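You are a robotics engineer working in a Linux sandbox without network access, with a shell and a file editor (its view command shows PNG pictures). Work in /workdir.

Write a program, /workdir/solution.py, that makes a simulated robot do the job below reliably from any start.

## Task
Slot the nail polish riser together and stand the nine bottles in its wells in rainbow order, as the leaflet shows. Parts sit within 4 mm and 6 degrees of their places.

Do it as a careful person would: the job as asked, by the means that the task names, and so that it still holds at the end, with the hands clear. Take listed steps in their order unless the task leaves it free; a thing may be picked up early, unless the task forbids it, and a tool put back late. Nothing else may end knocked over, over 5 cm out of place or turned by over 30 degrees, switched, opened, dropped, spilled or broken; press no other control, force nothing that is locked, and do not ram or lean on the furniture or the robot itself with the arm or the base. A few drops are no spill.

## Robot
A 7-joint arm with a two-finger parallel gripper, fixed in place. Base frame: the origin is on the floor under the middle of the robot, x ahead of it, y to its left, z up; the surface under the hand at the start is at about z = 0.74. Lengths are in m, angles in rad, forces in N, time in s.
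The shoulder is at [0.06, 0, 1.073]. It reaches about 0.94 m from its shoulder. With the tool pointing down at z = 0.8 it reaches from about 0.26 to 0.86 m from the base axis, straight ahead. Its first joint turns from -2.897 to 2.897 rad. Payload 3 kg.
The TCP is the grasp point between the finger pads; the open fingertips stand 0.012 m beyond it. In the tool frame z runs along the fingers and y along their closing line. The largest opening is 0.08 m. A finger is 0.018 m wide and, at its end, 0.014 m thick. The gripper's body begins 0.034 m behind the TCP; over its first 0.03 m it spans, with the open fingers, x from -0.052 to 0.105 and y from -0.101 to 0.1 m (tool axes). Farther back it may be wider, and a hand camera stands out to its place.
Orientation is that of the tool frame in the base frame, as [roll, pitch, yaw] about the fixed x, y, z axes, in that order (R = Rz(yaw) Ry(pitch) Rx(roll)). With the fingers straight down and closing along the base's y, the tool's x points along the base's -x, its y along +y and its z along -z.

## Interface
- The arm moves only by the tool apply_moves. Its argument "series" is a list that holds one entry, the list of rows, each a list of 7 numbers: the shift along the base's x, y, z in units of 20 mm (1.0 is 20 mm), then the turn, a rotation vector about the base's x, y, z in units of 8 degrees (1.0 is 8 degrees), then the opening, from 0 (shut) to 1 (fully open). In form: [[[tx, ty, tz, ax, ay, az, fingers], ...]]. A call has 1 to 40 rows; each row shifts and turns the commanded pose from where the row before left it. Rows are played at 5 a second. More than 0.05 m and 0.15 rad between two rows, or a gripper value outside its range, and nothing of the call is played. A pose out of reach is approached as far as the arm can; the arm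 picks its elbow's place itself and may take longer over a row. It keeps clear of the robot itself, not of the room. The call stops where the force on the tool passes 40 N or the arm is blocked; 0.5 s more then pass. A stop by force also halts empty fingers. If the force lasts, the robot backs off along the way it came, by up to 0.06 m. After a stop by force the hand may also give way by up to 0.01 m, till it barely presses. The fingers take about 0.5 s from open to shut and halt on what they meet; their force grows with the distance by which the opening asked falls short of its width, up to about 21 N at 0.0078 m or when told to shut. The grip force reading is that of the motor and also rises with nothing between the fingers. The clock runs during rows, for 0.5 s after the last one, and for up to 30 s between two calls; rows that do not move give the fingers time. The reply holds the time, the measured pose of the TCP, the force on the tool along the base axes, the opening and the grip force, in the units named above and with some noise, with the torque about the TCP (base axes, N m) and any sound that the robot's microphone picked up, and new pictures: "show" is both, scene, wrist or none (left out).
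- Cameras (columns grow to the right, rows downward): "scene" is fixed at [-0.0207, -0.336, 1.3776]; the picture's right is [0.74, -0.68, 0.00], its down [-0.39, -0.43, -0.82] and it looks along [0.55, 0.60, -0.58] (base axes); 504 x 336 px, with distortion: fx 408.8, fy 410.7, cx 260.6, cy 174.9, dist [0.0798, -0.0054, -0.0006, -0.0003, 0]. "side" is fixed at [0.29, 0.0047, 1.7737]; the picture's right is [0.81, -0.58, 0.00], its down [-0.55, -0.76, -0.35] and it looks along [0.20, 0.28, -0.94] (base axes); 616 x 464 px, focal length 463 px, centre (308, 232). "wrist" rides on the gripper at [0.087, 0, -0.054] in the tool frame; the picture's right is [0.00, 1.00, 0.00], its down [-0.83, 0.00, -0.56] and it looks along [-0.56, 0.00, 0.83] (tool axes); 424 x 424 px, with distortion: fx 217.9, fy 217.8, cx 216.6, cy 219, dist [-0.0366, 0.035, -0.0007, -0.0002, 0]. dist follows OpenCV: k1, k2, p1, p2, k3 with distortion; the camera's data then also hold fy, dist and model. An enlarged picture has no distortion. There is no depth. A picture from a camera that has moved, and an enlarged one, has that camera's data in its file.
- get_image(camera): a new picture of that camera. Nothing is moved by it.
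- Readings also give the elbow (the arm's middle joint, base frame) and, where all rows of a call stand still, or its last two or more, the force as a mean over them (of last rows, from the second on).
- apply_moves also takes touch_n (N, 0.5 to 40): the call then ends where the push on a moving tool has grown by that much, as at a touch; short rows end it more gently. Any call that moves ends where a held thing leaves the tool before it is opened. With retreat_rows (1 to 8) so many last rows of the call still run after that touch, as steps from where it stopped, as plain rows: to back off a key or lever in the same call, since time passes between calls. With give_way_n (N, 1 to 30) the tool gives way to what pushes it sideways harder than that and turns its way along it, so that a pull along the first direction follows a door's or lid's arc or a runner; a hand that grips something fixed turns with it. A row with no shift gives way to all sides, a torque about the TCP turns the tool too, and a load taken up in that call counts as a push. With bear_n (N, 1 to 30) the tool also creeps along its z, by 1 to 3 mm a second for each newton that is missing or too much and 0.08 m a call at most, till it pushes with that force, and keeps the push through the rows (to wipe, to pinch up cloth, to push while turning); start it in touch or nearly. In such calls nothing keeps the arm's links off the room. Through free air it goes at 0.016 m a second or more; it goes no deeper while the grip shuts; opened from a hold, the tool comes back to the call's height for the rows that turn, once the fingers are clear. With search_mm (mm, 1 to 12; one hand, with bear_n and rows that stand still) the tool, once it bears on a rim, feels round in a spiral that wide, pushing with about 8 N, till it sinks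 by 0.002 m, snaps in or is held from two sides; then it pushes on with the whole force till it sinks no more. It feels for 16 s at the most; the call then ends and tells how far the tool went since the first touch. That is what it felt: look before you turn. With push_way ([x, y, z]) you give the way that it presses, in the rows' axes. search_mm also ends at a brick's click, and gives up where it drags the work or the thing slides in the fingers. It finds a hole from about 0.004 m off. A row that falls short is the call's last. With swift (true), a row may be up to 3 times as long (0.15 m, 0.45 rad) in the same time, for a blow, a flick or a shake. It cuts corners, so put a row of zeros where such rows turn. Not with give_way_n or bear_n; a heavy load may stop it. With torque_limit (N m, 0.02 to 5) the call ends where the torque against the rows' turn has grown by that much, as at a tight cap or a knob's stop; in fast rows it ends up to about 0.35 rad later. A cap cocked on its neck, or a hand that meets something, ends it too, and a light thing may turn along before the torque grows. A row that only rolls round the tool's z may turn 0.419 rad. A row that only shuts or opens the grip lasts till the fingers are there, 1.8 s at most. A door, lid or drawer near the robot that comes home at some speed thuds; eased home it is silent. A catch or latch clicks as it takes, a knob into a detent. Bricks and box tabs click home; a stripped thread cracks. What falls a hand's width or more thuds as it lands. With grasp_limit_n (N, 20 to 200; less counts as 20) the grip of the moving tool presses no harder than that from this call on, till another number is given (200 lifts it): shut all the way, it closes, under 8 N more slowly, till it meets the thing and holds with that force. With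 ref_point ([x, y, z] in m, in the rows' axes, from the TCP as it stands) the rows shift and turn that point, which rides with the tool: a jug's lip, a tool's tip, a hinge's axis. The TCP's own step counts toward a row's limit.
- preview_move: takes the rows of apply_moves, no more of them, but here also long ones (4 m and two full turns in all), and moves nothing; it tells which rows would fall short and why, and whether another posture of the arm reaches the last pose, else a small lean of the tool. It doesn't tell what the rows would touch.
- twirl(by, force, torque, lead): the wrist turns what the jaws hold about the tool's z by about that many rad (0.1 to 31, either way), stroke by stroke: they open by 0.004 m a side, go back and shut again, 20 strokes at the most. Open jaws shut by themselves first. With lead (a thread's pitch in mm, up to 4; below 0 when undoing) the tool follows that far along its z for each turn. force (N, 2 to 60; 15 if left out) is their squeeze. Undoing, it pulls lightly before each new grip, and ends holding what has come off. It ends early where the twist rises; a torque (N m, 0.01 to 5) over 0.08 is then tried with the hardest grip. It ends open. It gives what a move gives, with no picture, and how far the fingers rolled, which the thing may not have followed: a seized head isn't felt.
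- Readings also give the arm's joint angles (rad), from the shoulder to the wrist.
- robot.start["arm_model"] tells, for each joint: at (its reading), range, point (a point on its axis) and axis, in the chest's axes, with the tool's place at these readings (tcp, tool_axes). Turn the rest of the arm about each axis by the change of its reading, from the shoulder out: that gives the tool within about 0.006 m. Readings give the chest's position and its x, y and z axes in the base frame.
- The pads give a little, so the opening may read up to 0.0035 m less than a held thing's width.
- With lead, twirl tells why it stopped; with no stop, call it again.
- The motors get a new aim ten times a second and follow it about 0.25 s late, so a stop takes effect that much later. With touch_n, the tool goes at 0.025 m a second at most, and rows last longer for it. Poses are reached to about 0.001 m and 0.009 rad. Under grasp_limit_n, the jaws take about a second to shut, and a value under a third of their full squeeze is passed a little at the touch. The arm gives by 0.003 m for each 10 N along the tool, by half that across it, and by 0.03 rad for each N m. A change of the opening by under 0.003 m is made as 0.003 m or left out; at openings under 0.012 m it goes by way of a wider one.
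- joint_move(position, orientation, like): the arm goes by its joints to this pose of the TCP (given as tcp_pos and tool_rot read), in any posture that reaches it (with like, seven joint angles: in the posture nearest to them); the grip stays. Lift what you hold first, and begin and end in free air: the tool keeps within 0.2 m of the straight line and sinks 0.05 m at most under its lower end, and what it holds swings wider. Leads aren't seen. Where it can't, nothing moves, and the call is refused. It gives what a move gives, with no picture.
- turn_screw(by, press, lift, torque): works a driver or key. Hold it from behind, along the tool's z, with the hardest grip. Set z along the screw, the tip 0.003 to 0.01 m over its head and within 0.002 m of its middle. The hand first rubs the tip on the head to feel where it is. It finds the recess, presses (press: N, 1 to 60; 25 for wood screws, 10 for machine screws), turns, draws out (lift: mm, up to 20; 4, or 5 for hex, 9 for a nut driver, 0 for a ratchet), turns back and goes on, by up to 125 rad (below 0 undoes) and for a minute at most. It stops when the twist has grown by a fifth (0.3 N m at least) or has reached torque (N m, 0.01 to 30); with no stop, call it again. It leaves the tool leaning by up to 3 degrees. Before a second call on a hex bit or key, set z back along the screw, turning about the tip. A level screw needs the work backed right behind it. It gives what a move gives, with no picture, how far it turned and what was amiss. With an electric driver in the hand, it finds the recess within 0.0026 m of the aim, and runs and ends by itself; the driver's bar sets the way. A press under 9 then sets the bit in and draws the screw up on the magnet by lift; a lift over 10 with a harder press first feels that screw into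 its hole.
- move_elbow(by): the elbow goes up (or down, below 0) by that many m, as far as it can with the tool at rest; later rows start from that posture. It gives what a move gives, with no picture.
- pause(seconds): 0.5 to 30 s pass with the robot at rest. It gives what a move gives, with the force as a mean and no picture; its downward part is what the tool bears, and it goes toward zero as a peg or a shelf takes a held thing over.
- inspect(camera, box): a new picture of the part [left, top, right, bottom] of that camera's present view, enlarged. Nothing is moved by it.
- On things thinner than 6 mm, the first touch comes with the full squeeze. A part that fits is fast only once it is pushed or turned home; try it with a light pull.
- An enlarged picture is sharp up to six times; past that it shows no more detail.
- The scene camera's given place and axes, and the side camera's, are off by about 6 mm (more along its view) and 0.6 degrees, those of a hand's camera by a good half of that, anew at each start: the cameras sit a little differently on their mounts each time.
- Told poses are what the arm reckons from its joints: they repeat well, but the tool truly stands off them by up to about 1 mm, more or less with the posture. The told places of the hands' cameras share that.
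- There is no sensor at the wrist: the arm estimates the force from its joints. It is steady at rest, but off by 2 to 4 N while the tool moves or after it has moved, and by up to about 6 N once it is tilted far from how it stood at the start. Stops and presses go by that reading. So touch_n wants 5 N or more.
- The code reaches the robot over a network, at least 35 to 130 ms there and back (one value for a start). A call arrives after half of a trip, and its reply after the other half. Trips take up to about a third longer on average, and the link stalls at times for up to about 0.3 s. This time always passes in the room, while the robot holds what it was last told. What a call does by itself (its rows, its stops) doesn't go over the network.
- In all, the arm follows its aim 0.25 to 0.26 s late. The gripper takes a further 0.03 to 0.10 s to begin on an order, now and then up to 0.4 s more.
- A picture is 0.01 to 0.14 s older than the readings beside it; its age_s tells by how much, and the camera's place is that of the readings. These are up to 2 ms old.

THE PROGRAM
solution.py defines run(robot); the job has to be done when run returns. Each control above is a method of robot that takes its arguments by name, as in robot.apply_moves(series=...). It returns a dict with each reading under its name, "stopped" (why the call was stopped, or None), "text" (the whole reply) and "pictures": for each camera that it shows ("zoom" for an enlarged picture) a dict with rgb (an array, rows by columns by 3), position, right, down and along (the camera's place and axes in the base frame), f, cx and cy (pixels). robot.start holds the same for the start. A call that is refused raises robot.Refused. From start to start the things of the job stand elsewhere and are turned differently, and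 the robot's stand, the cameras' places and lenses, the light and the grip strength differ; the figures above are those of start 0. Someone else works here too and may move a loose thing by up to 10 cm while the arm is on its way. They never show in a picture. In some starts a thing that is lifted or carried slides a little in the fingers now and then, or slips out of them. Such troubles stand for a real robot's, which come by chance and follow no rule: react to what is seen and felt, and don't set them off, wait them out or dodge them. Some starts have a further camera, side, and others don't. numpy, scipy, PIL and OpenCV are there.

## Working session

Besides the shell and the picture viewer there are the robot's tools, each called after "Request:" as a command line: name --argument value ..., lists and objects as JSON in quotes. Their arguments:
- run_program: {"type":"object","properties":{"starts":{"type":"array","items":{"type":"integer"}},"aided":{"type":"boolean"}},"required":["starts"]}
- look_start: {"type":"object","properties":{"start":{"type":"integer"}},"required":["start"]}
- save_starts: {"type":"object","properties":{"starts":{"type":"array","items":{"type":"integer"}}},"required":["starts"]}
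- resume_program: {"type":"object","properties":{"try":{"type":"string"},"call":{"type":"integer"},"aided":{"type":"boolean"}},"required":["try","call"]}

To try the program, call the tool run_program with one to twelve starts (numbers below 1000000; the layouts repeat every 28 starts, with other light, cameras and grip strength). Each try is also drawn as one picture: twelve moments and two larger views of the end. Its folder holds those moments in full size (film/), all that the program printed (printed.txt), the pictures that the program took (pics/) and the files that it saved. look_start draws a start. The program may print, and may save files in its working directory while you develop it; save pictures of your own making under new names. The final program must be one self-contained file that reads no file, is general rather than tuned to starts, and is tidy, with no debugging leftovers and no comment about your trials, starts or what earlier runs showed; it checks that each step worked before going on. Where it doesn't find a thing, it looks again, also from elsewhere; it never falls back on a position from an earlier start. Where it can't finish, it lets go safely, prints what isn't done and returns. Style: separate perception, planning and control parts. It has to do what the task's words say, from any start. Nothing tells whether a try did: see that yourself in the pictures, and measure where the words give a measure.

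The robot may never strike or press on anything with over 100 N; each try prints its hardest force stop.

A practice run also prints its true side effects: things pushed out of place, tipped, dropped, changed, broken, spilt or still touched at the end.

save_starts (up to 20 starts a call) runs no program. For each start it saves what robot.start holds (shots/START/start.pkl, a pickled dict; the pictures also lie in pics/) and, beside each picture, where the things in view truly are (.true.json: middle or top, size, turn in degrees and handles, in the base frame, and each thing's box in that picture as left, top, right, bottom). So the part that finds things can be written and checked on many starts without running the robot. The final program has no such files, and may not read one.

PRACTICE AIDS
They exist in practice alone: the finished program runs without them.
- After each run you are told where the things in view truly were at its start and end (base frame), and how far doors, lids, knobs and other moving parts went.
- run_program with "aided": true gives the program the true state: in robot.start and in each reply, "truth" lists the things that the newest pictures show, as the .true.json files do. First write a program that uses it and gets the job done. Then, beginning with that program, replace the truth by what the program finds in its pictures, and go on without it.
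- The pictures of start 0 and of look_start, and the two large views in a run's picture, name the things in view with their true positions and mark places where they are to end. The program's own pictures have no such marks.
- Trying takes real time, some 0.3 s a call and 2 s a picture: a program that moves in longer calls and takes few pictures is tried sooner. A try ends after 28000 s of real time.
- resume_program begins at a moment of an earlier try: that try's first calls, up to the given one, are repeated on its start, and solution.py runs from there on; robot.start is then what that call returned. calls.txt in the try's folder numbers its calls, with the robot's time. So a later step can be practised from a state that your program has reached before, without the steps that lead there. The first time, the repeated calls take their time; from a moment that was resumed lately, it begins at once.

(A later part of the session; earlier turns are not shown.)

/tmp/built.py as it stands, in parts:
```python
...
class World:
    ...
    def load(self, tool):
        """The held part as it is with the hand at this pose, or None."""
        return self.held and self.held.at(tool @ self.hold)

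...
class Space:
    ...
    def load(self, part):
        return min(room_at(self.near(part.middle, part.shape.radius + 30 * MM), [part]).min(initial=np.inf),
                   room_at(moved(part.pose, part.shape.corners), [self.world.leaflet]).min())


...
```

```bash
cd /workdir && cat src/60_control.py src/70_job.py; cat dev/trace.py
```

```text
# ======================================================================================
# Control
# ======================================================================================

class Arm:
    """Moves the hand, works the fingers and takes pictures with the hand's camera."""

    def __init__(self, robot):
        self.robot = robot
        self.note(robot.start)
        self.aim, self.opening = self.pose, OPEN
        picture = robot.start["pictures"]["wrist"]
        self.camera = Camera()
        self.eye = inverse(self.pose) @ camera_pose(picture)
        self.frame_size = np.array(np.shape(picture["rgb"])[1::-1])
        self.lens = picture["f"], np.array([picture["cx"], picture["cy"]])

    def note(self, reply):
        self.pose = pose_of(reply["tcp_pos"], Rotation.from_euler("xyz", reply["tool_rot"]).as_rotvec())
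        self.width = reply["width"]

    def play(self, poses, **options):
        """Runs through these poses, one to a row. Returns why the arm stopped short, or None."""
        for first in range(0, len(poses), 40):
            rows = []
            for pose in poses[first:first + 40]:
                shift = (pose[:3, 3] - self.aim[:3, 3]) / (20 * MM)
                turn = turn_of(pose[:3, :3] @ self.aim[:3, :3].T) / (8 * DEG)
                rows.append([*map(float, shift), *map(float, turn), float(self.opening / OPEN)])
                self.aim = pose
            reply = self.robot.apply_moves(series=[rows], **options)
            self.note(reply)
            if reply["stopped"] or distance(self.pose, self.aim) > 6 * MM:
                self.aim = self.pose
                return reply["stopped"] or "the hand fell short"
        # The commanded pose is only known through the measured one, so the belief in it is eased toward that.
        self.aim = shifted(self.aim, 0.35 * (self.pose - self.aim)[:3, 3])
        return None

    def follow(self, waypoints, stride=40 * MM, **options):
        """Goes through the waypoints in straight lines, with a short halt at each."""
        poses = [self.aim]
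        for waypoint in waypoints:
            if not np.allclose(waypoint, poses[-1], atol=1e-5):
                poses += poses_between(poses[-1], waypoint, stride, 0.13) + [waypoint]
        return self.play(poses[1:], **options)

    def feel(self, waypoints, force=10, stride=10 * MM):
        """As `follow`, but slowly, and only till the hand meets this much resistance."""
        return self.follow(waypoints, stride, touch_n=force)

    def set_fingers(self, opening):
        self.opening = min(opening, OPEN)
        self.play([self.aim] * 3)

    def wait(self, seconds):
        self.note(self.robot.pause(seconds=seconds))

    def look(self, load, zoom=1.0, toward=None):
        """A view, enlarged about the point `toward` as far as the frame allows. `load(tool)` is what the hand holds."""
        f, middle = self.lens
        if toward is not None:
            local = moved(inverse(self.pose @ self.eye), toward)
            middle = middle + f * local[:2] / local[2]
        half = self.frame_size / 2 / zoom
        middle = np.clip(middle, half, self.frame_size - half)
        corners = [float(value) for value in (*(middle - half), *(middle + half))]
        picture = self.robot.inspect(camera="wrist", box=corners)["pictures"]["zoom"]
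        self.pose = camera_pose(picture) @ inverse(self.eye)
        return View(picture, self.camera, self.pose, self.width, load(self.pose))


# ======================================================================================
# The job
# ======================================================================================

class Setback(Exception):
    """A step didn't work out. The job takes a new look and goes on from what it finds."""


class Stuck(Exception):
    """The job can't go on."""


class Lookout:
    """Takes the hand to where it can see, and keeps the world model up to date."""

    def __init__(self, arm, world, planner):
        self.arm, self.world, self.planner = arm, world, planner

    def travel(self, end):
        path = self.planner.path(self.arm.aim, end, max(self.arm.width, self.arm.opening))
        trouble = self.arm.follow(path) if path else "there is no free way"
        if trouble:
            raise Setback(trouble)

    def look(self, zoom=1.0, toward=None):
        return self.arm.look(self.world.load, zoom, toward)

    def views_of(self, target, away, sides, zoom=1.0):
        """Views of a point from these (turn, pitch) sides in degrees, as far as the arm can get there."""
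        views = []
        for turn, pitch in sides:
            pose = self.planner.viewpoint(self.arm.eye, target, away, yaw_of(target) + turn * DEG, pitch * DEG)
            if pose is not None:
                self.travel(pose)
                views.append(self.look(zoom))
        return views

    def overview(self, turn=0, pitch=23):
        """Views that together cover the felt and the table round it."""
        targets = [moved(self.world.felt, (x, -0.12, FELT_Z - TABLE_Z)) for x in (-0.3, 0, 0.3)]
        if np.linalg.norm(targets[0] - self.arm.pose[:3, 3]) > np.linalg.norm(targets[-1] - self.arm.pose[:3, 3]):
            targets.reverse()
        return [view for target in targets for view in self.views_of(target, 0.46, [(turn, pitch)])]

    def survey(self):
        """Finds the felt and the base, calibrates the hand's camera on the base, then finds the other things."""
        world, camera = self.world, self.arm.camera
        for turn, pitch in ((0, 23), (60, 10), (-60, 10)):
            views = self.overview(turn, pitch)
            felt, score = find_felt(views) if views else (None, 0)
            if score > 0.3:
                world.set_felt(felt)
                camera.grey = felt_grey(views, felt)
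                world.find_first_base(views)
            if not world.base.lost:
                break
        else:
            raise Stuck("the base is nowhere to be seen")
        close = self.views_of(world.base.middle, 0.34, ((-80, 6), (0, 26), (0, -6), (90, 17), (170, 11)), 1.8)
        mount = calibrate(world.base, views + close, [])
        if mount is None:
            world.base.lost = True
            raise Setback("the views of the base don't agree")
        camera.mount = mount
        world.measure_riser(close, (5, 5, 4, 2, 2, 2))
        world.find_surroundings(views)
        world.find(views)
        bottles = [part.middle for part in world.loose() if part.shape is BOTTLE]
        if bottles:
            views += self.views_of(np.mean(bottles, 0), 0.36, ((90, 3), (0, 26)), 1.5)
            world.recheck(views)
            world.find(views)

    def search(self):
        """Looks for what is lost: first where it was, then all over the table and from other sides."""
        world = self.world
        for stage, (turn, pitch) in enumerate(((0, 15), (0, 23), (70, 10), (-70, 10))):
            last_seen = (world.missing() + [world.base])[0].middle * (1, 1, 0) + UP * (FELT_Z + 20 * MM)
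            views = self.overview(turn, pitch) if stage else []
            views += self.views_of(last_seen, 0.36, ((turn + 45, pitch), (turn - 45, pitch)))
            if views:
                world.recheck(views)
                missing = world.missing()
                world.find(views, thorough=True)
                for part in [part for part in missing if not part.lost and part is not world.base]:
                    self.confirm(part, views)
            if not world.missing():
                return

    def confirm(self, part, views):
        """Checks a part that has been found in a strange place in a closer view of its own."""
        if part.shape is not BOTTLE or tilt_of(part.pose) > 5 * DEG:
            close = self.views_of(part.middle, 0.26, ((0, 10),), 1.3)
            part.lost = self.world.measure(part, close, (3, 3, 3, 4, 4, 3)) is False
            self.world.measure(part, views + close, (1, 1, 1, 1, 1, 1))

    def inspect_riser(self):
        """Checks every part of the riser in new views from both sides of its front."""
        world = self.world
        front = wrapped(yaw_of(world.base.pose[:3, 1]) - yaw_of(world.base.middle)) / DEG
        views = self.views_of(world.base.middle + UP * 70 * MM, 0.33, ((front - 30, 15), (front + 30, 15)), 1.4)
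        world.recheck(views)


class Handler:
    """Carries out moves, and checks each of their steps in a picture."""

    # Where a part is tried next (mm from where it seems to belong) after it has met the rim of its place.
    TRIALS = ((0, 0), (0, 0), (0, -1.3), (0, 1.3), (1.3, 0), (-1.3, 0), (0, -2.5), (0, 2.5), (2.5, 0), (-2.5, 0))

    def __init__(self, arm, world, lookout):
        self.arm, self.world, self.lookout = arm, world, lookout

    def feel(self, *waypoints):
        if trouble := self.arm.feel(waypoints):
            raise Setback(trouble)

    def go(self, pose):
        if trouble := self.arm.follow([pose], 20 * MM):
            raise Setback(trouble)

    def rise(self, height):
        self.go(shifted(self.arm.aim, UP * height))

    def close_look(self, shape, pose):
        return self.lookout.look(1.5 if shape is BOTTLE else 1.0, moved(pose, shape.middle))

    def check_surroundings(self, view):
        known = self.world.loose()
        self.world.review(view)
        if gone := [part for part in known if part.lost]:
            raise Setback("%s is no longer where it was" % gone[0].name)

    def check_hold(self, view):
        if not self.world.measure_hold(view):
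            raise Setback("%s isn't seen in the hand" % self.world.held.name)

    def locate(self, move, view, spread):
        """The pose at which the hand has the move's grip on its part, as this view shows the part."""
        part = move.part
        if part.shape is BOTTLE and tilt_of(part.pose) < 3.5 * DEG:
            part.pose, spread = pose_of(part.middle - BOTTLE.middle), (*spread[:3], 0, 0, 0)
        if not self.world.measure(part, [view], spread):
            part.lost = True
            raise Setback("%s is no longer where it was" % part.name)
        shift, turn = mismatch(part.shape, part.pose, move.pick.part)
        if shift > 5 * MM or turn > 6 * DEG:
            raise Setback("%s lies a little differently" % part.name)
        return aligned(part.shape, part.pose, move.pick.part) @ move.grip.pose

    def pick(self, move):
        arm, part = self.arm, move.part
        arm.opening = move.pick.opening
        self.lookout.travel(shifted(move.pick.tool, UP * HOVER))
        view = self.lookout.look()
        tool = self.locate(move, view, (3, 3, 1, 1, 1, 2))
        self.check_surroundings(view)
        self.feel(shifted(tool, UP * 60 * MM), tool)
        tool = self.locate(move, self.close_look(part.shape, part.pose), (1.5, 1.5, 0.7, 0.7, 0.7, 1))
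        if distance(tool, arm.pose) > 2 * MM:
            self.feel(tool)
        arm.set_fingers(0)
        if abs(arm.width - move.grip.width) > 4 * MM:
            arm.set_fingers(move.pick.opening)
            part.lost = True
            raise Setback("the fingers didn't close on %s" % part.name)
        self.world.take(part, arm.pose, move.grip.pose)
        self.rise(25 * MM)

    def carry(self, move):
        """Takes the held part to above where it is to go. Returns whether it is still held as it was."""
        hold = self.world.hold
        self.lookout.travel(shifted(move.put.tool, UP * HOVER))
        view = self.lookout.look()
        self.check_hold(view)
        if not move.place:
            self.check_surroundings(view)
        elif self.measure_seat(move, view, (3, 3, 1, 0.5, 0.5, 1.5)) is None:
            self.world.base.lost = True
            move.call_off()
            raise Setback("the riser is no longer where it was")
        shift, turn = mismatch(move.part.shape, hold, self.world.hold)
        return shift < 25 * MM and turn < 6 * DEG

    def measure_seat(self, move, view, spread):
        """The pose that the move's part gets in its place, as this view shows the riser; None if it isn't there."""
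        world, place = self.world, move.place
        if world.measure_riser([view], spread) is False:
            return None
        for _, carrier in world.carriers(place):
            world.measure(carrier, [view], (0.5, 0.5, 0.3, 0.2, 0.4, 0.2))
        seat = aligned(place.shape, world.seat(place), move.put.part)
        if distance(seat, move.put.part) > 5 * MM:
            raise Setback("the riser stands a little differently")
        return seat

    def tool_for(self, pose, lift=0.0, offset=(0, 0)):
        """The hand's pose that has the held part at this pose, lifted and shifted along the part's own x and y."""
        return shifted(pose, UP * lift + pose[:3, :2] @ offset) @ inverse(self.world.hold)

    def put(self, move):
        """Puts the held part where it is to go. Returns whether it is then seen to sit as it should."""
        if move.place:
            self.insert(move)
        else:
            self.set_down(move)
        self.release(move)
        if move.place:
            shift, turn = mismatch(move.part.shape, move.part.pose, self.world.seat(move.place))
            return shift < 3 * MM and turn < 2 * DEG
        return True

    def press(self, seat, offset, force):
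        """Pushes the held part toward its seat with up to this force. Returns how far its highest end stays out."""
        part = self.world.held
        trouble = self.arm.feel([self.tool_for(seat, -(force / 3 + 1) * MM, offset)], force, 3 * MM)
        if self.arm.width < 2 * MM:
            raise Setback(trouble)
        self.check_hold(self.close_look(part.shape, seat))
        return moved(aligned(part.shape, part.pose, seat) - seat, part.shape.corners)[:, 2].max()

    def insert(self, move):
        """Lowers the held part into its place; where it meets the rim, lifts it, looks again and tries anew."""
        world, part, depth = self.world, move.part, move.place.depth
        seat = aligned(part.shape, world.seat(move.place), move.put.part)
        self.feel(self.tool_for(seat, 55 * MM), self.tool_for(seat, depth + 12 * MM))
        for offset in np.array(self.TRIALS) * MM:
            view = self.close_look(part.shape, seat)
            self.check_hold(view)
            seat = self.measure_seat(move, view, (1, 1, 0.5, 0.2, 0.2, 0.4))
            if seat is None:
                raise Setback("the riser isn't seen well enough")
            self.go(self.tool_for(seat, depth + 5 * MM, offset))
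            height = self.press(seat, offset, 7)
            if 3 * MM < height < depth - 1.5 * MM:
                height = self.press(seat, offset, 14)
            if height < depth / 2 and mismatch(part.shape, part.pose, seat)[0] < 6 * MM:
                part.pose = seat
                return
            self.rise(depth + 9 * MM + seat[2, 3] - part.pose[2, 3])
        move.call_off()
        raise Setback("%s won't go into its place" % part.name)

    def set_down(self, move):
        self.feel(self.tool_for(move.put.part, 55 * MM), self.tool_for(move.put.part, 15 * MM))
        self.check_hold(self.close_look(move.part.shape, move.put.part))
        self.arm.feel([self.tool_for(move.put.part, 6 * MM), self.tool_for(move.put.part, -5 * MM)], 6, 3 * MM)
        move.part.pose = self.arm.pose @ self.world.hold

    def release(self, move):
        world, part = self.world, move.part
        self.arm.set_fingers(move.put.opening)
        world.held = None
        self.rise(HOVER)
        view = self.lookout.look()
        if move.place:
            world.measure_riser([view], (1, 1, 0.5, 0.2, 0.2, 0.4), but=part)
        if not world.measure(part, [view], (0.7, 0.7, 0.5, 0.5, 0.7, 0.5) if move.place else (2, 2, 2, 1, 1, 2)):
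            part.lost = True
            raise Setback("%s didn't stay where it was put" % part.name)


class Job:
    """Works through the leaflet, one move at a time, from whatever state the pictures show."""

    PATIENCE = 28       # how many steps may follow one another without the riser growing

    def __init__(self, robot):
        self.robot = robot
        self.arm = Arm(robot)
        self.world = World(find_felt([View(robot.start["pictures"]["scene"])])[0])
        self.planner = Planner(Reach(robot.start), self.world)
        self.lookout = Lookout(self.arm, self.world, self.planner)
        self.handler = Handler(self.arm, self.world, self.lookout)
        self.patience = self.PATIENCE
        self.surveyed = False
        self.sought = []        # what was still missing after the last search
        self.unsure = False     # whether something was amiss at the riser since it was last inspected
        self.move = None

    def search(self):
        missing = len(self.world.missing())
        self.lookout.search()
        self.sought = self.world.missing()
        if len(self.sought) >= missing:
            self.patience -= self.PATIENCE // 4

    def step(self):
        """Does the next thing that is called for. Returns whether the job is seen to be done."""
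        world, planner = self.world, self.planner
        if not self.surveyed:
            self.lookout.survey()
            self.surveyed = True
        elif world.held:
            if not planner.put_down(self.move):
                raise Stuck("there is no room to put %s down" % world.held.name)
            if self.handler.carry(self.move):
                self.unsure |= not self.handler.put(self.move)
        elif world.base.lost or not set(world.missing()) <= set(self.sought):
            self.search()
        elif planner.open_places() and not self.unsure:
            self.move = planner.next_move()
            if self.move is None:
                self.search()
                raise Setback("the next part can't be seen or can't be got at")
            planner.tried.append((self.move.part.name, self.move.grip))
            self.handler.pick(self.move)
        else:
            self.unsure = False
            self.lookout.inspect_riser()
            return not world.missing() and not planner.open_places()
        return False

    def recover(self):
        """After a setback: notes a part that has slipped out, lifts the hand clear, and gives up a move that keeps failing."""
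        arm, world = self.arm, self.world
        if world.held and arm.width < self.move.grip.width - 5 * MM:
            world.held.pose, world.held.lost = arm.pose @ world.hold, True
            world.held = None
            arm.wait(2.0)
        if not all(self.planner.are_free([arm.aim], OPEN, 8 * MM)):
            arm.feel([shifted(arm.aim, UP * HOVER)], 20)
        if world.held:
            self.move.setbacks += 1
            if self.move.setbacks % 3 == 0:
                self.planner.put_away(self.move, away_from=world.held)
            self.unsure |= self.move.place is None

    def work(self):
        most = 0
        while self.patience > 0:
            try:
                if self.step():
                    return
            except (Setback, self.robot.Refused) as setback:
                print("Setback:", setback)
                self.recover()
            self.patience -= 1
            if len(self.world.riser()) > most:
                most, self.patience = len(self.world.riser()), self.PATIENCE
        raise Stuck("it isn't getting any further")

    def let_go(self):
        """Lowers what the hand still holds till it rests, opens the fingers and lifts the hand clear."""
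        arm = self.arm
        if self.world.held:
            arm.feel([shifted(arm.aim, UP * (TABLE_Z - arm.aim[2, 3]))], 7)
            arm.set_fingers(arm.width + 10 * MM)
        arm.feel([shifted(arm.aim, UP * max(0, TABLE_Z + 0.25 - arm.aim[2, 3]))], 20)


def run(robot):
    job = Job(robot)
    try:
        job.work()
        print("The riser is built and the nine bottles stand in rainbow order.")
    except Stuck as reason:
        job.let_go()
        undone = [place.name for place in PLACES if job.world.base.lost or not job.world.occupant(place)]
        print("Stopped: %s. Not in place: %s." % (reason, ", ".join(undone)))


# ---- dev tracing (not part of the final program) ----
import pickle as _pickle, time as _time, sys as _sys, traceback as _tb
_plain_run = run
_CAP = 1100
def run(robot):
    LOG = []; T0 = _time.time(); state = dict(n=0, clock=0, truth=None, job=None, pic=0)
    trace = open('trace.txt', 'w')
    def note(*a): print('%4d %5.0f' % (state['n'], state['clock']), *a, file=trace, flush=True)
    class Proxy:
        start = robot.start; Refused = robot.Refused
        def __getattr__(s, k):
            f = getattr(robot, k)
            def g(**kw):
                r = f(**kw); state['n'] += 1; state['clock'] = r.get('clock', state['clock'])
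                if k == 'inspect': state['truth'] = r.get('truth'); state['pic'] = state['n']
                if r.get('stopped') and (kw.get('touch_n') not in (6, 7, 14) or r.get('width') < 0.002): note('   stop:', r['stopped'], 'w', r.get('width'), 'F', r.get('wrist_force'))
                if 'sound' in r.get('text', '').lower() or 'heard' in r.get('text', '').lower(): note('   text:', [l for l in r['text'].split('\n') if 'sound' in l.lower() or 'heard' in l.lower()])
                return r
            return g
    SH = {'riser base': BASE, 'stepped side panel': PANEL, 'riser shelf': SHELF, 'polish bottle': BOTTLE}
    def err(th):
        tr = [t for t in (state['truth'] or []) if SH.get(t['name']) is th.shape]
        if not tr: return ''
        t = min(tr, key=lambda t: np.linalg.norm(th.middle - t['centre']))
        return 'err %s tilt %.1f/%s' % (((th.middle - t['centre']) / MM).round(1), tilt_of(th.pose) / DEG, t.get('tilt'))
    def rel(a, b):
        d = inverse(a) @ b; return np.r_[d[:3, 3] / MM, turn_of(d) / DEG].round(1)
    np.set_printoptions(suppress=True, linewidth=200)
    def wrap(cls, name, before=None, after=None):
        f = getattr(cls, name)
        def g(self, *a, **k):
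            c = before(self, *a, **k) if before else None
            r = f(self, *a, **k)
            if after: after(self, r, c, *a, **k)
            return r
        setattr(cls, name, g)
    def snap():
        w = state['job'].world
        return dict(felt=w.felt, things=[(t.name, t.pose.copy(), t.lost) for t in [w.base] + w.parts], held=w.held and w.held.name, hold=w.hold,
                    clutter={k: (t.pose, t.shape.corners.min(0), t.shape.corners.max(0)) for k, t in w.clutter.items()})
    def looked(self, v, c, *a, **k):
        v.n = state['pic']
        who = [f.name for f in _tb.extract_stack() if f.name not in ('g', 'looked', 'look', 'close_look')][-1]
        LOG.append(dict(n=v.n, who=who, tool=v.tool, width=self.width, truth=state['truth'], world=snap(), mount=self.camera.mount, grey=self.camera.grey))
    wrap(Job, '__init__', before=lambda s, r: state.update(job=s))
    wrap(Arm, 'look', after=looked)
    G = globals(); plain_fit = G['fit']
    def fit2(*a, **k):
        state['fit'] = r = plain_fit(*a, **k); return r
    G['fit'] = fit2
    def fs(): return 'm %.2f n %d' % (state['fit'].match, state['fit'].count)
    wrap(World, 'measure', before=lambda s, p, *a, **k: p.pose, after=lambda s, r, c, p, v, sp, doubt=1: note('  measure', p.name, r, fs(), rel(c, p.pose), err(p)) if (r is False and doubt) or (len(v) == 1 and r and 'review' not in [f.name for f in _tb.extract_stack()]) else None)
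    wrap(World, 'measure_riser', before=lambda s, *a, **k: s.base.pose, after=lambda s, r, c, v, sp, but=None: note('  riser', r, fs(), rel(c, s.base.pose), err(s.base)))
    wrap(World, 'measure_hold', before=lambda s, v: s.hold, after=lambda s, r, c, v: note('  hold', r, fs(), rel(np.eye(4), s.hold @ inverse(c)), err(s.held)))
    wrap(World, 'find', after=lambda s, r, c, *a, **k: note('find -> missing', [t.name for t in s.missing()]))
    wrap(Lookout, 'survey', after=lambda s, r, c: note('surveyed; mount', rel(np.eye(4), s.arm.camera.mount), 'real %.0fs' % (_time.time() - T0)))
    wrap(Handler, 'pick', before=lambda s, m: note('PICK', m.part.name, '->', m.place and m.place.name, 'cost %.1f' % m.cost, 'at', m.part.middle.round(3), 'tilt %.0f' % (tilt_of(m.part.pose) / DEG), 'pick', (tool_angles(m.pick.tool) / DEG).round(), 'put', (tool_angles(m.put.tool) / DEG).round(), 'open %.0f' % (m.pick.opening / MM), 'real %.0fs' % (_time.time() - T0)))
    wrap(Handler, 'carry', before=lambda s, m: note('PUT', m.part.name, '->', m.place and m.place.name))
    wrap(Handler, 'press', after=lambda s, r, c, seat, off, f: note('  PRESS', f, 'height %.1f' % (r / MM), rel(seat, aligned(s.world.held.shape, s.world.held.pose, seat))))
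    def capped(s):
        if state['clock'] > _CAP: raise Stuck('dev cap')
    wrap(Job, 'step', before=capped)
    wrap(Job, 'recover', before=lambda s: note('SETBACK', _sys.exc_info()[1]))
    try:
        _plain_run(Proxy())
    except Exception:
        note(_tb.format_exc()); print(_tb.format_exc()[-1500:])
    import resource; note('END real %.0fs cpu %.0fs mem %d' % (_time.time() - T0, _time.process_time(), resource.getrusage(0).ru_maxrss / 1024))
    _pickle.dump(dict(log=LOG, end=snap(), start={k: v for k, v in robot.start.items() if k != 'pictures'}), open('trace.pkl', 'wb'))
```

```bash
cd /workdir && cat dev/sum.py dev/tr.py dev/shows.py dev/lib.py dev/build.sh; ls runs | tail -30; grep -v '^ *[0-9]* *[0-9]*   hold\|  measure\|  riser' runs/020_start52/trace.txt | cut -c1-200 | head -120
```

```text
import sys,re,glob
import numpy as np
for d in sorted(glob.glob('/workdir/runs/%s*/trace.txt'%sys.argv[1])):
    out=[];cur=None;n=0
    for l in open(d):
        w=l.split()
        if ' PICK ' in l:
            m=re.search(r'PICK (.*) -> (.*) cost',l); cur=['%s@%s'%(m.group(1).replace(' ','')+('' if m.group(2)!='None' else '>park'),w[0])]; out.append(cur)
        elif cur is None: continue
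        elif ' PRESS ' in l: cur.append('%.0f'%float(w[5]))
        elif ' hold ' in l:
            v=np.array(re.search(r'\[(.*?)\]',l).group(1).split(),float)
            if w[3]=='False': cur.append('F')
            elif np.linalg.norm(v[:3])>2.5 or np.linalg.norm(v[3:])>2.5: cur.append('S%.0f/%.0f'%(np.linalg.norm(v[:3]),np.linalg.norm(v[3:])))
        elif 'SETBACK' in l: cur.append('DROP' if 'left the tool' in l else 'X')
    print(d.split('/')[-2][4:],len(out),'picks;',' '.join(c[0]+'['+' '.join(c[1:14])+']' for c in out if len(c)!=2 or not c[1].lstrip('-').isdigit())[:520])
from lib import *
import json
def trace(run):
    d=glob.glob('/workdir/runs/%s'%run)[0]; T=pickle.load(open(d+'/trace.pkl','rb')); T['dir']=d
    T['by']={l['n']:l for l in T['log']}
    for l,f in zip(T['log'],sorted(glob.glob(d+'/pics/*_zoom.png'),key=lambda f:int(f.split('/')[-1].split('_')[0]))): l['file']=f[:-4]
    return T
def world_of(sn):
    W=World(sn['felt'])
    for t,(n,p,lost) in zip([W.base]+W.parts,sn['things']): t.pose,t.lost=frame_of(p[:3,3],*p[:3,:3].T),lost
    for k,(p,lo,hi) in sn['clutter'].items():
        W.clutter[k]=Thing(k,HOLDER if k=='holder' else Shape([box(*zip(lo/MM,hi/MM),12)]),p)
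    W.held=next((t for t in W.parts if t.name==sn['held']),None); W.hold=sn['hold']
    W.by={t.name:t for t in [W.base]+W.parts}
    return W
def pic(T,n,kind='zoom'):
    f=T['by'][n]['file']; p=json.load(open(f+'.json')); p['rgb']=cv2.imread(f+'.png')[...,::-1].copy(); return p
def view(T,n,W=None,cam=None):
    l=T['by'][n]; W=W or world_of(l['world']); last=T['log'][-1]
    v=View(pic(T,n),cam or Camera(last['mount'],last['grey']),l['tool'],l['width'],W.load(l['tool'])); v.truth=l['truth']; v.n=n
    return v,W
import sys; sys.path.insert(0,'/workdir/dev')
from tr import *
# shows.py o|p scale cols run:n,n run:n ...
over=sys.argv[1]=='o'; k=float(sys.argv[2]); ims=[]; labs=[]
for a in sys.argv[4:]:
    run,ns=a.split(':'); T=trace(run); keys=[l['n'] for l in T['log']]
    for n in map(int,ns.split(',')):
        n=min(x for x in keys if x>=n); v,W=view(T,n); labs.append('%s:%d'%(run.split('start')[1],n))
        if over:
            nxt=T['by'][keys[min(keys.index(n)+1,len(keys)-1)]]['world']
            if W.held and nxt['held']: W.hold=nxt['hold']
            th=W.things()+([W.load(v.tool)] if W.held else [])
            ims.append(draw(v,[t for t in th if len(t.shape.edges)],W.things(),k=k,held=W.held and W.held.name))
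        else: ims.append(cv2.resize(v.rgb,None,fx=k,fy=k,interpolation=cv2.INTER_CUBIC))
sheet(ims,'/tmp/v/s.png',int(sys.argv[3]),labs); print('ok')
import sys,glob,pickle,time,types,os
import numpy as np, cv2
np.set_printoptions(precision=2,suppress=True,linewidth=170)
sys.path.insert(0,'/workdir/dev')
from sheet import sheet
_src=''.join(open(f).read() for f in sorted(glob.glob('/workdir/src/*.py')))
open('/tmp/built.py','w').write(_src)
sys.path.insert(0,'/tmp')
import built
from built import *
LOGS={int(p.split('start')[1].split('/')[0]):p for p in sorted(glob.glob('/workdir/runs/0[01][80]_start*/log.pkl'))}
SH={'riser base':BASE,'stepped side panel':PANEL,'riser shelf':SHELF,'polish bottle':BOTTLE,'panel holder':HOLDER,'beige felt board':FELT}
def load(s):
    D=pickle.load(open(LOGS[s],'rb'))
    D['cam']=Camera()
    D['views']=[View(l['pic'],D['cam'],l['tool'],l['width']) for l in D['log']]
    D['things']=truth_things(D['truth'])
    return D
def truth_things(truth):
    out=[]
    for i,t in enumerate(truth):
        sh=SH.get(t['name'])
        if sh is None: continue
        P=flat_pose(*t['centre'],t['yaw']*DEG)@pose_of((0,0,-t['size'][2]/2))
        th=Thing(t['name'].split()[-1]+str(i),sh,P); th.t=t; out.append(th)
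    return out
def draw(view,things,others=(),k=2,held=None,img=None):
    im=cv2.resize(view.rgb,None,fx=k,fy=k,interpolation=cv2.INTER_CUBIC) if img is None else img
    for t in things:
        for o in outlines_of(t,[view],others,held is not None and t.name==held):
            w=o.measure().misses(t.pose,1.0)[1]
            for p,ww in zip(o.pixels,w):
                cv2.circle(im,tuple(np.round(((p+.5)*k-.5)*4).astype(int)),4,(0,255,0) if ww>.5 else (255,0,255),-1,cv2.LINE_AA,2)
    return im
def rel(a,b):
    d=inverse(a)@b; return np.r_[d[:3,3]/MM,turn_of(d)/DEG]
def world(s):
    D=load(s); w=pickle.load(open('/tmp/worlds.pkl','rb'))[s]; D['cam'].mount,D['cam'].grey=w['cam']; D['felt']=w['felt']
    D['known']=[Thing(n,BOTTLE if n in COLOURS else dict(base=BASE,shel=SHELF,pane=PANEL,hold=HOLDER)[n[:4]],p) for n,p in w['things']]
    return D
def full_world(s):
    D=world(s); W=World(D['felt']); reach=Reach(D['start'])
    K={t.name:t for t in D['known']}
    away=flat_pose(0,0,0,yaw_of(K['base'].pose[:3,3])-np.pi/2)
    W.base.pose,W.base.lost=aligned(BASE,K['base'].pose,away),False
    for p in W.parts:
        n=p.name if p.name in K else p.name[:5]+str(int(p.name[-1])-1)
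        p.pose,p.lost=K[n].pose,False
    W.clutter['holder']=K['holder']; W.clutter['cloth']=find_cloth(D['views'][:3],W.felt)
    return D,W,reach
#!/bin/bash
cd /workdir
if [ "$1" = final ]; then cat src/*.py > solution.py; else cat src/*.py dev/trace.py > solution.py; fi
python -c "import ast;ast.parse(open('solution.py').read())" && python -m pyflakes solution.py 2>/dev/null | head
015_start6
015_start7
015_start9
016_start3
017_start0
018_start0
018_start1
018_start10
018_start13
018_start14
018_start18
018_start24
018_start3
018_start4
018_start5
018_start6
018_start8
019_start11
020_start28
020_start32
020_start34
020_start38
020_start39
020_start40
020_start45
020_start47
020_start48
020_start51
020_start52
020_start55
  16    32 find -> missing []
  20    50 find -> missing []
  20    50 surveyed; mount [ 0.8  2.5 -0.4 -0.2  0.3 -0.1] real 215s
  20    50 PICK panel 2 -> right panel cost 0.8 at [ 0.568 -0.222  0.802] tilt 0 pick [-0.  0. -0.] put [97.  0. -3.] open 16 real 266s
  26    81 PUT panel 2 -> right panel
  33    93   PRESS 7 height 4.7 [ 0.7 -1.3  3.9 -0.6 -0.1 -0.2]
  35    94   PRESS 14 height 4.1 [ 1.  -1.7  0.5 -2.7  0.1 -0.2]
  42   105 PICK panel 1 -> left panel cost 1.8 at [ 0.568 -0.27   0.803] tilt 1 pick [-0. -1. -1.] put [97.  1. -2.] open 24 real 460s
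  48   121 PUT panel 1 -> left panel
  55   132   PRESS 7 height 7.4 [ 1.2 -0.5  6.7  0.5 -0.1  0. ]
  57   134   PRESS 14 height 7.4 [ 1.2 -0.3  6.8  0.4 -0.  -0. ]
  62   138   PRESS 7 height -2.9 [-0.2 -1.  -3.1 -0.2  0.   0.1]
  65   141 PICK shelf 3 -> bottom shelf cost 0.3 at [0.44  0.444 0.753] tilt 3 pick [118.   2.  -2.] put [187.   1.   1.] open 62 real 606s
  71   152 PUT shelf 3 -> bottom shelf
  78   162   PRESS 7 height 18.8 [-2.   0.9 18.4 -0.1  0.2  0.2]
  83   166   PRESS 7 height 18.7 [-1.4  0.5 18.3 -0.1  0.2 -0.3]
  88   169   PRESS 7 height 18.7 [-1.2 -0.4 18.5  0.1  0.  -0.3]
  93   173   PRESS 7 height 19.1 [-2.3  1.4 18.4 -0.2 -0.2  0.5]
  98   177   PRESS 7 height 4.2 [ 0.2  0.7  3.2  0.2  0.4 -0.3]
 100   179   PRESS 14 height 2.7 [ 0.4  0.3  2.5 -0.3  0.  -0.3]
 103   182 PICK shelf 1 -> middle shelf cost 0.6 at [0.589 0.418 0.757] tilt 1 pick [90.  0.  1.] put [187.   4.   1.] open 58 real 852s
 109   194 PUT shelf 1 -> middle shelf
 116   206   PRESS 7 height 3.4 [-1.5  0.2  1.9 -0.1 -0.6  0.7]
 118   207   PRESS 14 height 4.2 [-1.8 -0.5  2.  -0.2 -0.9  0.4]
 121   210 PICK shelf 2 -> top shelf cost 0.3 at [0.667 0.419 0.756] tilt 1 pick [90.  0.  1.] put [ 7. -4. -2.] open 62 real 964s
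 127   222 PUT shelf 2 -> top shelf
 134   233   PRESS 7 height 4.1 [ 0.5  0.2  1.4 -0.   1.3  0. ]
 136   235   PRESS 14 height 4.5 [ 0.1  0.3  1.1  0.7  1.5 -0. ]
 139   238 PICK orange -> orange cost 0.1 at [ 0.63  -0.157  0.787] tilt 0 pick [-44.   0.   0.] put [-8. -4. -0.] open 34 real 1085s
 145   252    stop: stopped in row 3: the held thing left the tool; the commanded pose is now the measured one w 0.0 F [0.7, -0.6, -2.1]
 145   252 SETBACK stopped in row 3: the held thing left the tool; the commanded pose is now the measured one
 150   263 find -> missing []
 150   263 PICK orange -> orange cost 0.5 at [ 0.63  -0.157  0.787] tilt 0 pick [-29.   0.   0.] put [-23.  -4.   0.] open 34 real 1163s
 156   279 PUT orange -> orange
 163   290   PRESS 7 height 1.3 [ 0.6  0.9  1.3 -0.1 -0.   0. ]
 166   293 PICK red -> red cost 0.7 at [ 0.529 -0.033  0.787] tilt 0 pick [-4. 10.  0.] put [-8.  6. -0.] open 34 real 1287s
 172   306 PUT red -> red
 179   316   PRESS 7 height 11.6 [ 1.5 -0.2 11.4 -0.4  0.1  0. ]
 184   320   PRESS 7 height 2.0 [ 0.1  0.2  1.9  0.1 -0.3 -0. ]
 187   323 PICK yellow -> yellow cost 1.4 at [ 0.397 -0.     0.779] tilt 0 pick [-0. 10. -0.] put [-8.  6. -0.] open 34 real 1425s
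 193   336 PUT yellow -> yellow
 200   346   PRESS 7 height 1.6 [ 1.2  1.   1.5  0.2 -0.   0. ]
 203   350 PICK yellow -> yellow cost 0.4 at [0.522 0.207 0.884] tilt 3 pick [37. -2. -2.] put [-23.  -3.   1.] open 34 real 1547s
 209   360 PUT yellow -> yellow
 216   371   PRESS 7 height 0.6 [ 1.   0.4  0.5 -0.1 -0.2  0. ]
 219   375 PICK yellow -> yellow cost 0.7 at [0.522 0.207 0.885] tilt 3 pick [37. -3. -2.] put [-23.  -3.   1.] open 34 real 1635s
 225   386 PUT yellow -> yellow
 232   396   PRESS 7 height 0.9 [ 0.5  0.4  0.8 -0.2  0.  -0. ]
 235   399 PICK yellow -> yellow cost 0.9 at [0.523 0.206 0.885] tilt 3 pick [ 6.  7. -0.] put [-8.  6.  0.] open 34 real 1711s
 242   410 PUT yellow -> yellow
 249   418   PRESS 7 height 8.9 [ 1.6  0.1  8.7 -0.2 -0.1  0. ]
 251   420 SETBACK the riser stands a little differently
 252   424 PUT yellow -> None
 260   438 PICK shelf 2 -> top shelf cost 3.3 at [0.465 0.199 0.844] tilt 4 pick [187.  -9.   1.] put [187.  -7.   1.] open 62 real 1828s
 266   455 PUT shelf 2 -> top shelf
 273   466   PRESS 7 height 5.8 [-2.2 -0.2  2.4 -0.7 -1.4  0.1]
 275   467   PRESS 14 height 6.4 [-3.2 -0.3  2.3 -1.1 -1.6  0.1]
 278   470 PICK yellow -> yellow cost 0.8 at [0.52  0.399 0.787] tilt 0 pick [ 38. -10.  -0.] put [-23. -14.  -0.] open 34 real 1981s
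 284   484 PUT yellow -> yellow
 291   494   PRESS 7 height 9.7 [ 1.1  1.5  9.5  0.1 -0.2 -0. ]
 296   498   PRESS 7 height 9.3 [ 1.7  0.7  9.1  0.2 -0.2  0. ]
 298   499 SETBACK the riser stands a little differently
 299   503 PUT yellow -> None
 307   523 PICK shelf 2 -> top shelf cost 3.8 at [0.464 0.2   0.843] tilt 4 pick [187.  -8.   2.] put [187.  -7.   1.] open 62 real 2189s
 313   535 PUT shelf 2 -> top shelf
 320   545   PRESS 7 height 6.2 [-2.1  0.8  2.8 -0.3 -1.5  0.1]
 322   547   PRESS 14 height 6.6 [-2.9  0.3  2.6 -0.7 -1.6  0.3]
 325   550 PICK yellow -> yellow cost 1.1 at [0.521 0.399 0.787] tilt 0 pick [ 37. -10.  -0.] put [-23. -14.  -0.] open 34 real 2330s
 331   564 PUT yellow -> yellow
 338   574   PRESS 7 height 9.7 [ 0.9  1.2  9.6  0.  -0.1 -0. ]
 343   578   PRESS 7 height 9.8 [ 1.2  0.9  9.7  0.  -0.1 -0. ]
 348   582   PRESS 7 height 9.6 [ 0.3 -0.4  9.6  0.  -0.1 -0. ]
 353   586   PRESS 7 height 9.7 [ 0.9  1.9  9.5  0.1 -0.1  0. ]
 358   589   PRESS 7 height 9.5 [ 2.3  0.6  9.3  0.  -0.1  0. ]
 363   594   PRESS 7 height 9.5 [-0.2  0.9  9.5  0.  -0.1 -0. ]
 368   598   PRESS 7 height 9.4 [ 0.5 -2.1  9.3 -0.2  0.3 -0. ]
 373   602   PRESS 7 height 9.5 [ 0.9  3.3  9.3  0.1 -0.2  0. ]
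 378   606   PRESS 7 height -0.7 [ 2.2  0.3 -0.9  0.1  0.1 -0. ]
 381   610 PICK shelf 2 -> top shelf cost 13.9 at [0.464 0.2   0.842] tilt 4 pick [ 5. 41. -2.] put [ 6. 40. -2.] open 62 real 2602s
 387   623 PUT shelf 2 -> top shelf
 388   625    stop: stopped in row 4: the held thing left the tool; the commanded pose is now the measured one w 0.0 F [-2.5, 0.5, -2.6]
 388   625 SETBACK stopped in row 4: the held thing left the tool; the commanded pose is now the measured one
 389   627    text: ['heard: thud']
 393   635 find -> missing ['base', 'shelf 2']
 403   682 find -> missing ['base', 'shelf 2']
 413   731 find -> missing ['base', 'shelf 2']
 423   779 find -> missing ['base']
 426   818 END real 3431s cpu 455s mem 250
```

```bash
cd /workdir && sed -n 1,135p runs/020_start52/trace.txt | cut -c1-150 | grep -v ' hold '
```

```text
  16    32   riser True m 0.97 n 1150 [ 2.6  4.8  0.9  0.1 -0.2  0.2] 
  16    32 find -> missing []
  20    50   riser True m 0.96 n 963 [-0.2 -0.2 -0.2  0.   0.1  0. ] 
  20    50 find -> missing []
  20    50 surveyed; mount [ 0.8  2.5 -0.4 -0.2  0.3 -0.1] real 215s
  20    50 PICK panel 2 -> right panel cost 0.8 at [ 0.568 -0.222  0.802] tilt 0 pick [-0.  0. -0.] put [97.  0. -3.] open 16 real 266s
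  22    73   measure panel 2 True m 0.92 n 189 [ 0.3  0.3 -0.2  0.4  0.1  0. ] 
  24    78   measure panel 2 True m 0.87 n 142 [-0.1 -0.3  0.4 -0.5  0.   0.1] 
  26    81 PUT panel 2 -> right panel
  28    86   riser True m 0.98 n 58 [0.7 0.2 0.2 0.1 0.2 0. ] 
  30    89   riser True m 0.99 n 52 [-0.  -0.2 -0.  -0.  -0.   0. ] 
  33    93   PRESS 7 height 4.7 [ 0.7 -1.3  3.9 -0.6 -0.1 -0.2]
  35    94   PRESS 14 height 4.1 [ 1.  -1.7  0.5 -2.7  0.1 -0.2]
  38    98   riser True m 0.97 n 57 [ 0.8 -0.3 -0.1 -0.   0.  -0.3] 
  38    98   measure panel 2 True m 0.79 n 203 [ 1.5 -0.1 -3.1  1.4  2.5 -0.6] 
  42   105   riser True m 0.74 n 689 [-1.2 -0.6  1.4 -0.6  0.7 -0.1] 
  42   105 PICK panel 1 -> left panel cost 1.8 at [ 0.568 -0.27   0.803] tilt 1 pick [-0. -1. -1.] put [97.  1. -2.] open 24 real 460s
  44   113   measure panel 1 True m 0.83 n 187 [ 0.3 -0.5 -0.8 -0.4  0.6  0.3] 
  46   118   measure panel 1 True m 0.90 n 141 [-0.2 -0.3  0.2 -0.5  0.2  0.2] 
  48   121 PUT panel 1 -> left panel
  50   126   riser True m 0.95 n 58 [ 1.4  0.9 -0.5 -0.1  0.7 -0.2] 
  52   129   riser True m 0.93 n 53 [0.2 0.1 0.  0.  0.1 0.1] 
  55   132   PRESS 7 height 7.4 [ 1.2 -0.5  6.7  0.5 -0.1  0. ]
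  57   134   PRESS 14 height 7.4 [ 1.2 -0.3  6.8  0.4 -0.  -0. ]
  59   135   riser True m 0.93 n 53 [-0.4 -0.2 -0.  -0.   0.1  0. ] 
  62   138   PRESS 7 height -2.9 [-0.2 -1.  -3.1 -0.2  0.   0.1]
  65   141   riser True m 0.91 n 61 [ 0.1 -0.5 -0.2 -0.1 -0.1  0.4] 
  65   141   measure panel 1 True m 0.77 n 205 [-0.8 -0.5 -1.   1.2 -1.2  0.1] 
  65   141 PICK shelf 3 -> bottom shelf cost 0.3 at [0.44  0.444 0.753] tilt 3 pick [118.   2.  -2.] put [187.   1.   1.] open 62 real 606s
  67   145   measure shelf 3 True m 0.97 n 201 [-0.5  0.4 -0.3  0.4  0.   0.2] 
  69   150   measure shelf 3 True m 0.95 n 134 [-0.4  0.2  0.2  0.4  0.1  0. ] 
  71   152 PUT shelf 3 -> bottom shelf
  73   156   riser True m 0.84 n 48 [ 0.2  1.2 -0.6 -0.4 -0.4  0.5] 
  75   160   riser None m 0.84 n 19 [ 0.  0.  0. -0.  0.  0.] 
  78   162   PRESS 7 height 18.8 [-2.   0.9 18.4 -0.1  0.2  0.2]
  80   163   riser None m 0.92 n 15 [ 0.  0.  0. -0.  0.  0.] 
  83   166   PRESS 7 height 18.7 [-1.4  0.5 18.3 -0.1  0.2 -0.3]
  85   167   riser None m 0.92 n 15 [ 0.  0.  0. -0.  0.  0.] 
  88   169   PRESS 7 height 18.7 [-1.2 -0.4 18.5  0.1  0.  -0.3]
  90   170   riser None m 0.90 n 15 [ 0.  0.  0. -0.  0.  0.] 
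  93   173   PRESS 7 height 19.1 [-2.3  1.4 18.4 -0.2 -0.2  0.5]
  95   174   riser None m 0.89 n 15 [ 0.  0.  0. -0.  0.  0.] 
  98   177   PRESS 7 height 4.2 [ 0.2  0.7  3.2  0.2  0.4 -0.3]
 100   179   PRESS 14 height 2.7 [ 0.4  0.3  2.5 -0.3  0.  -0.3]
 103   182   riser True m 0.72 n 193 [-2.3  0.   0.6 -0.1 -2.8 -0.8] 
 103   182   measure shelf 3 True m 0.90 n 185 [ 2.3  0.8  1.2 -0.1  1.1 -0.3] 
 103   182 PICK shelf 1 -> middle shelf cost 0.6 at [0.589 0.418 0.757] tilt 1 pick [90.  0.  1.] put [187.   4.   1.] open 58 real 852s
 105   187   measure shelf 1 True m 0.99 n 199 [-2.2  0.8 -1.8  0.2  0.4  0.1] 
 107   191   measure shelf 1 True m 0.97 n 130 [-0.1  0.1 -0.1  0.1  0.1  0. ] 
 109   194 PUT shelf 1 -> middle shelf
 111   198   riser True m 0.80 n 110 [-1.2  0.4 -0.8 -0.4  0.8  0.3] 
 111   198   measure panel 2 True m 0.84 n 31 [ 0.3  0.   0.  -0.  -0.2 -0. ] 
 113   202   riser True m 0.80 n 117 [ 0.6 -1.1  0.8  0.1 -0.3 -0.4] 
 116   206   PRESS 7 height 3.4 [-1.5  0.2  1.9 -0.1 -0.6  0.7]
 118   207   PRESS 14 height 4.2 [-1.8 -0.5  2.  -0.2 -0.9  0.4]
 121   210   riser True m 0.73 n 371 [ 0.2  0.4 -0.3 -0.1 -0.5  0.2] 
 121   210   measure shelf 1 True m 0.89 n 185 [-1.3 -0.3  0.3 -0.1 -0.9  0.4] 
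 121   210 PICK shelf 2 -> top shelf cost 0.3 at [0.667 0.419 0.756] tilt 1 pick [90.  0.  1.] put [ 7. -4. -2.] open 62 real 964s
 123   215   measure shelf 2 True m 0.99 n 199 [-0.8  0.3 -0.6  0.1  0.1  0.4] 
 125   219   measure shelf 2 True m 0.97 n 133 [-0.4  0.3 -0.   0.1  0.1  0. ] 
 127   222 PUT shelf 2 -> top shelf
 129   226   riser True m 0.94 n 156 [ 0.6 -0.8  0.4  0.3 -0.4  0. ] 
 131   230   riser True m 0.93 n 174 [ 0.3 -0.3  0.4  0.2  0.1 -0.1] 
 134   233   PRESS 7 height 4.1 [ 0.5  0.2  1.4 -0.   1.3  0. ]
 136   235   PRESS 14 height 4.5 [ 0.1  0.3  1.1  0.7  1.5 -0. ]
 139   238   riser True m 0.90 n 327 [ 0.1  0.8 -0.2  0.1  0.1 -0.2] 
 139   238   measure shelf 2 True m 0.98 n 172 [ 1.8  0.5  0.3  0.1  1.1 -0. ] 
 139   238 PICK orange -> orange cost 0.1 at [ 0.63  -0.157  0.787] tilt 0 pick [-44.   0.   0.] put [-8. -4. -0.] open 34 real 1085s
 141   244   measure orange True m 0.95 n 138 [-0.6  0.3 -0.1  0.   0.   0. ] 
 143   249   measure orange True m 0.89 n 138 [ 0.1 -0.1 -0.1  0.   0.   0. ] 
 145   252    stop: stopped in row 3: the held thing left the tool; the commanded pose is now the measured one w 0.0 F [0.7, -0.6, -2.1]
 145   252 SETBACK stopped in row 3: the held thing left the tool; the commanded pose is now the measured one
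 150   263   riser True m 0.76 n 334 [-0.6 -1.2  1.  -0.5 -0.   0.3] 
 150   263 find -> missing []
 150   263 PICK orange -> orange cost 0.5 at [ 0.63  -0.157  0.787] tilt 0 pick [-29.   0.   0.] put [-23.  -4.   0.] open 34 real 1163s
 152   272   measure orange True m 0.95 n 138 [-0.3  0.1  0.   0.   0.   0. ] 
 154   276   measure orange True m 0.87 n 137 [-0.3 -0.   0.2  0.   0.   0. ] 
 156   279 PUT orange -> orange
 158   283   riser True m 0.84 n 521 [ 0.2  1.1 -1.3  0.5  0.  -0.3] 
 158   283   measure shelf 2 True m 0.92 n 156 [ 0.2  0.   0.1  0.  -0.   0. ] 
 160   287   riser True m 0.90 n 313 [ 0.   0.1  0.4  0.  -0.1  0. ] 
 160   287   measure shelf 2 True m 0.93 n 104 [ 0.1 -0.1  0.   0.  -0.1 -0.1] 
 163   290   PRESS 7 height 1.3 [ 0.6  0.9  1.3 -0.1 -0.   0. ]
 166   293   riser True m 0.85 n 585 [-0.1 -0.2 -0.6 -0.1  0.   0.1] 
 166   293   measure orange True m 0.96 n 113 [ 0.7  0.   0.3  0.3  0.7 -0. ] 
 166   293 PICK red -> red cost 0.7 at [ 0.529 -0.033  0.787] tilt 0 pick [-4. 10.  0.] put [-8.  6. -0.] open 34 real 1287s
 168   299   measure red True m 0.94 n 137 [ 0.  -0.5 -0.1  0.   0.   0. ] 
 170   304   measure red True m 0.89 n 138 [-0.2  0.  -0.1  0.   0.   0. ] 
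 172   306 PUT red -> red
 174   310   riser True m 0.84 n 387 [ 1.  -0.4 -0.5 -0.2 -0.3 -0.2] 
 174   310   measure shelf 2 True m 0.86 n 83 [ 0.   0.1  0.1 -0.   0.1 -0. ] 
 176   313   riser True m 0.81 n 328 [ 0.  -0.4  0.2  0.1 -0.   0. ] 
 176   313   measure shelf 2 True m 0.86 n 67 [-0.   0.2  0.1 -0.   0.2  0. ] 
 179   316   PRESS 7 height 11.6 [ 1.5 -0.2 11.4 -0.4  0.1  0. ]
 181   317   riser True m 0.81 n 332 [-0.1  0.2  0.1  0.  -0.   0. ] 
 181   317   measure shelf 2 True m 0.87 n 66 [-0.   0.1  0.1 -0.   0.2 -0. ] 
 184   320   PRESS 7 height 2.0 [ 0.1  0.2  1.9  0.1 -0.3 -0. ]
```

```bash
cd /workdir && ls runs/020_start52 runs/020_start52/film; cat runs/020_start52/printed.txt | head -30; cat shots/52/pics/*scene.true.json | python -c "
import json,sys
d=json.load(sys.stdin)
for t in (d if isinstance(d,list) else d.get('things',d)): print(t)
" | cut -c1-260 | head -30
```

```text
runs/020_start52:
calls.txt
film
film.png
pics
printed.txt
solution.py
trace.pkl
trace.txt

runs/020_start52/film:
00_0s.png
01_24s.png
02_86s.png
03_113s.png
04_150s.png
05_191s.png
06_259s.png
07_329s.png
08_410s.png
09_513s.png
10_669s.png
11_818s.png
Setback: stopped in row 3: the held thing left the tool; the commanded pose is now the measured one
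Setback: the riser stands a little differently
Setback: the riser stands a little differently
Setback: stopped in row 4: the held thing left the tool; the commanded pose is now the measured one
Stopped: it isn't getting any further. Not in place: left panel, right panel, bottom shelf, middle shelf, top shelf, red, orange, yellow, green, teal, blue, purple, pink, black.
{'name': 'riser base', 'centre': [0.474, 0.151, 0.755], 'size': [0.25, 0.174, 0.016], 'yaw': 7.0, 'tilt': 3, 'foot_top_z': [0.74, 0.771], 'box': [205, 151, 315, 242]}
{'name': 'stepped side panel', 'centre': [0.567, -0.221, 0.803], 'size': [0.008, 0.15, 0.1], 'yaw': -90.0, 'tilt': 0, 'foot_top_z': [0.753, 0.853], 'box': [358, 247, 419, 302]}
{'name': 'stepped side panel', 'centre': [0.567, -0.269, 0.803], 'size': [0.008, 0.15, 0.1], 'yaw': -90.0, 'tilt': 0, 'foot_top_z': [0.753, 0.853], 'box': [374, 263, 439, 322]}
{'name': 'riser shelf', 'centre': [0.438, 0.444, 0.753], 'size': [0.24, 0.046, 0.016], 'yaw': 119.0, 'tilt': 4, 'foot_top_z': [0.74, 0.766], 'box': [164, 120, 237, 156]}
{'name': 'riser shelf', 'centre': [0.588, 0.42, 0.756], 'size': [0.24, 0.046, 0.016], 'yaw': -90.0, 'tilt': 0, 'foot_top_z': [0.748, 0.764], 'box': [220, 104, 271, 149]}
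{'name': 'riser shelf', 'centre': [0.665, 0.42, 0.756], 'size': [0.24, 0.046, 0.016], 'yaw': -90.0, 'tilt': 0, 'foot_top_z': [0.748, 0.764], 'box': [242, 92, 291, 139]}
{'name': 'polish bottle', 'centre': [0.528, -0.032, 0.787], 'size': [0.03, 0.03, 0.078], 'yaw': -161.0, 'tilt': 0, 'foot_top_z': [0.748, 0.826], 'box': [312, 212, 325, 237]}
{'name': 'polish bottle', 'centre': [0.629, -0.156, 0.787], 'size': [0.03, 0.03, 0.078], 'yaw': -90.0, 'tilt': 0, 'foot_top_z': [0.748, 0.826], 'box': [375, 229, 394, 254]}
{'name': 'polish bottle', 'centre': [0.396, 0.001, 0.779], 'size': [0.03, 0.03, 0.078], 'yaw': 141.0, 'tilt': 0, 'foot_top_z': [0.74, 0.818], 'box': [261, 230, 274, 255]}
{'name': 'polish bottle', 'centre': [0.567, -0.156, 0.787], 'size': [0.03, 0.03, 0.078], 'yaw': -90.0, 'tilt': 0, 'foot_top_z': [0.748, 0.826], 'box': [357, 242, 374, 268]}
{'name': 'polish bottle', 'centre': [0.615, -0.026, 0.787], 'size': [0.03, 0.03, 0.078], 'yaw': -139.0, 'tilt': 0, 'foot_top_z': [0.748, 0.826], 'box': [336, 195, 350, 220]}
{'name': 'polish bottle', 'centre': [0.462, 0.0, 0.779], 'size': [0.03, 0.03, 0.078], 'yaw': 31.0, 'tilt': 0, 'foot_top_z': [0.74, 0.818], 'box': [283, 217, 295, 242]}
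{'name': 'polish bottle', 'centre': [0.429, -0.088, 0.779], 'size': [0.03, 0.03, 0.078], 'yaw': 163.0, 'tilt': 0, 'foot_top_z': [0.74, 0.818], 'box': [293, 251, 307, 276]}
{'name': 'polish bottle', 'centre': [0.505, -0.156, 0.787], 'size': [0.03, 0.03, 0.078], 'yaw': -90.0, 'tilt': 0, 'foot_top_z': [0.748, 0.826], 'box': [337, 256, 353, 281]}
{'name': 'polish bottle', 'centre': [0.629, -0.094, 0.787], 'size': [0.03, 0.03, 0.078], 'yaw': -90.0, 'tilt': 0, 'foot_top_z': [0.748, 0.826], 'box': [357, 211, 373, 236]}
{'name': 'beige felt board', 'centre': [0.66, 0.14, 0.744], 'size': [0.9, 0.35, 0.008], 'yaw': -90.0, 'tilt': 0, 'foot_top_z': [0.74, 0.748], 'box': [193, 72, 495, 343]}
```

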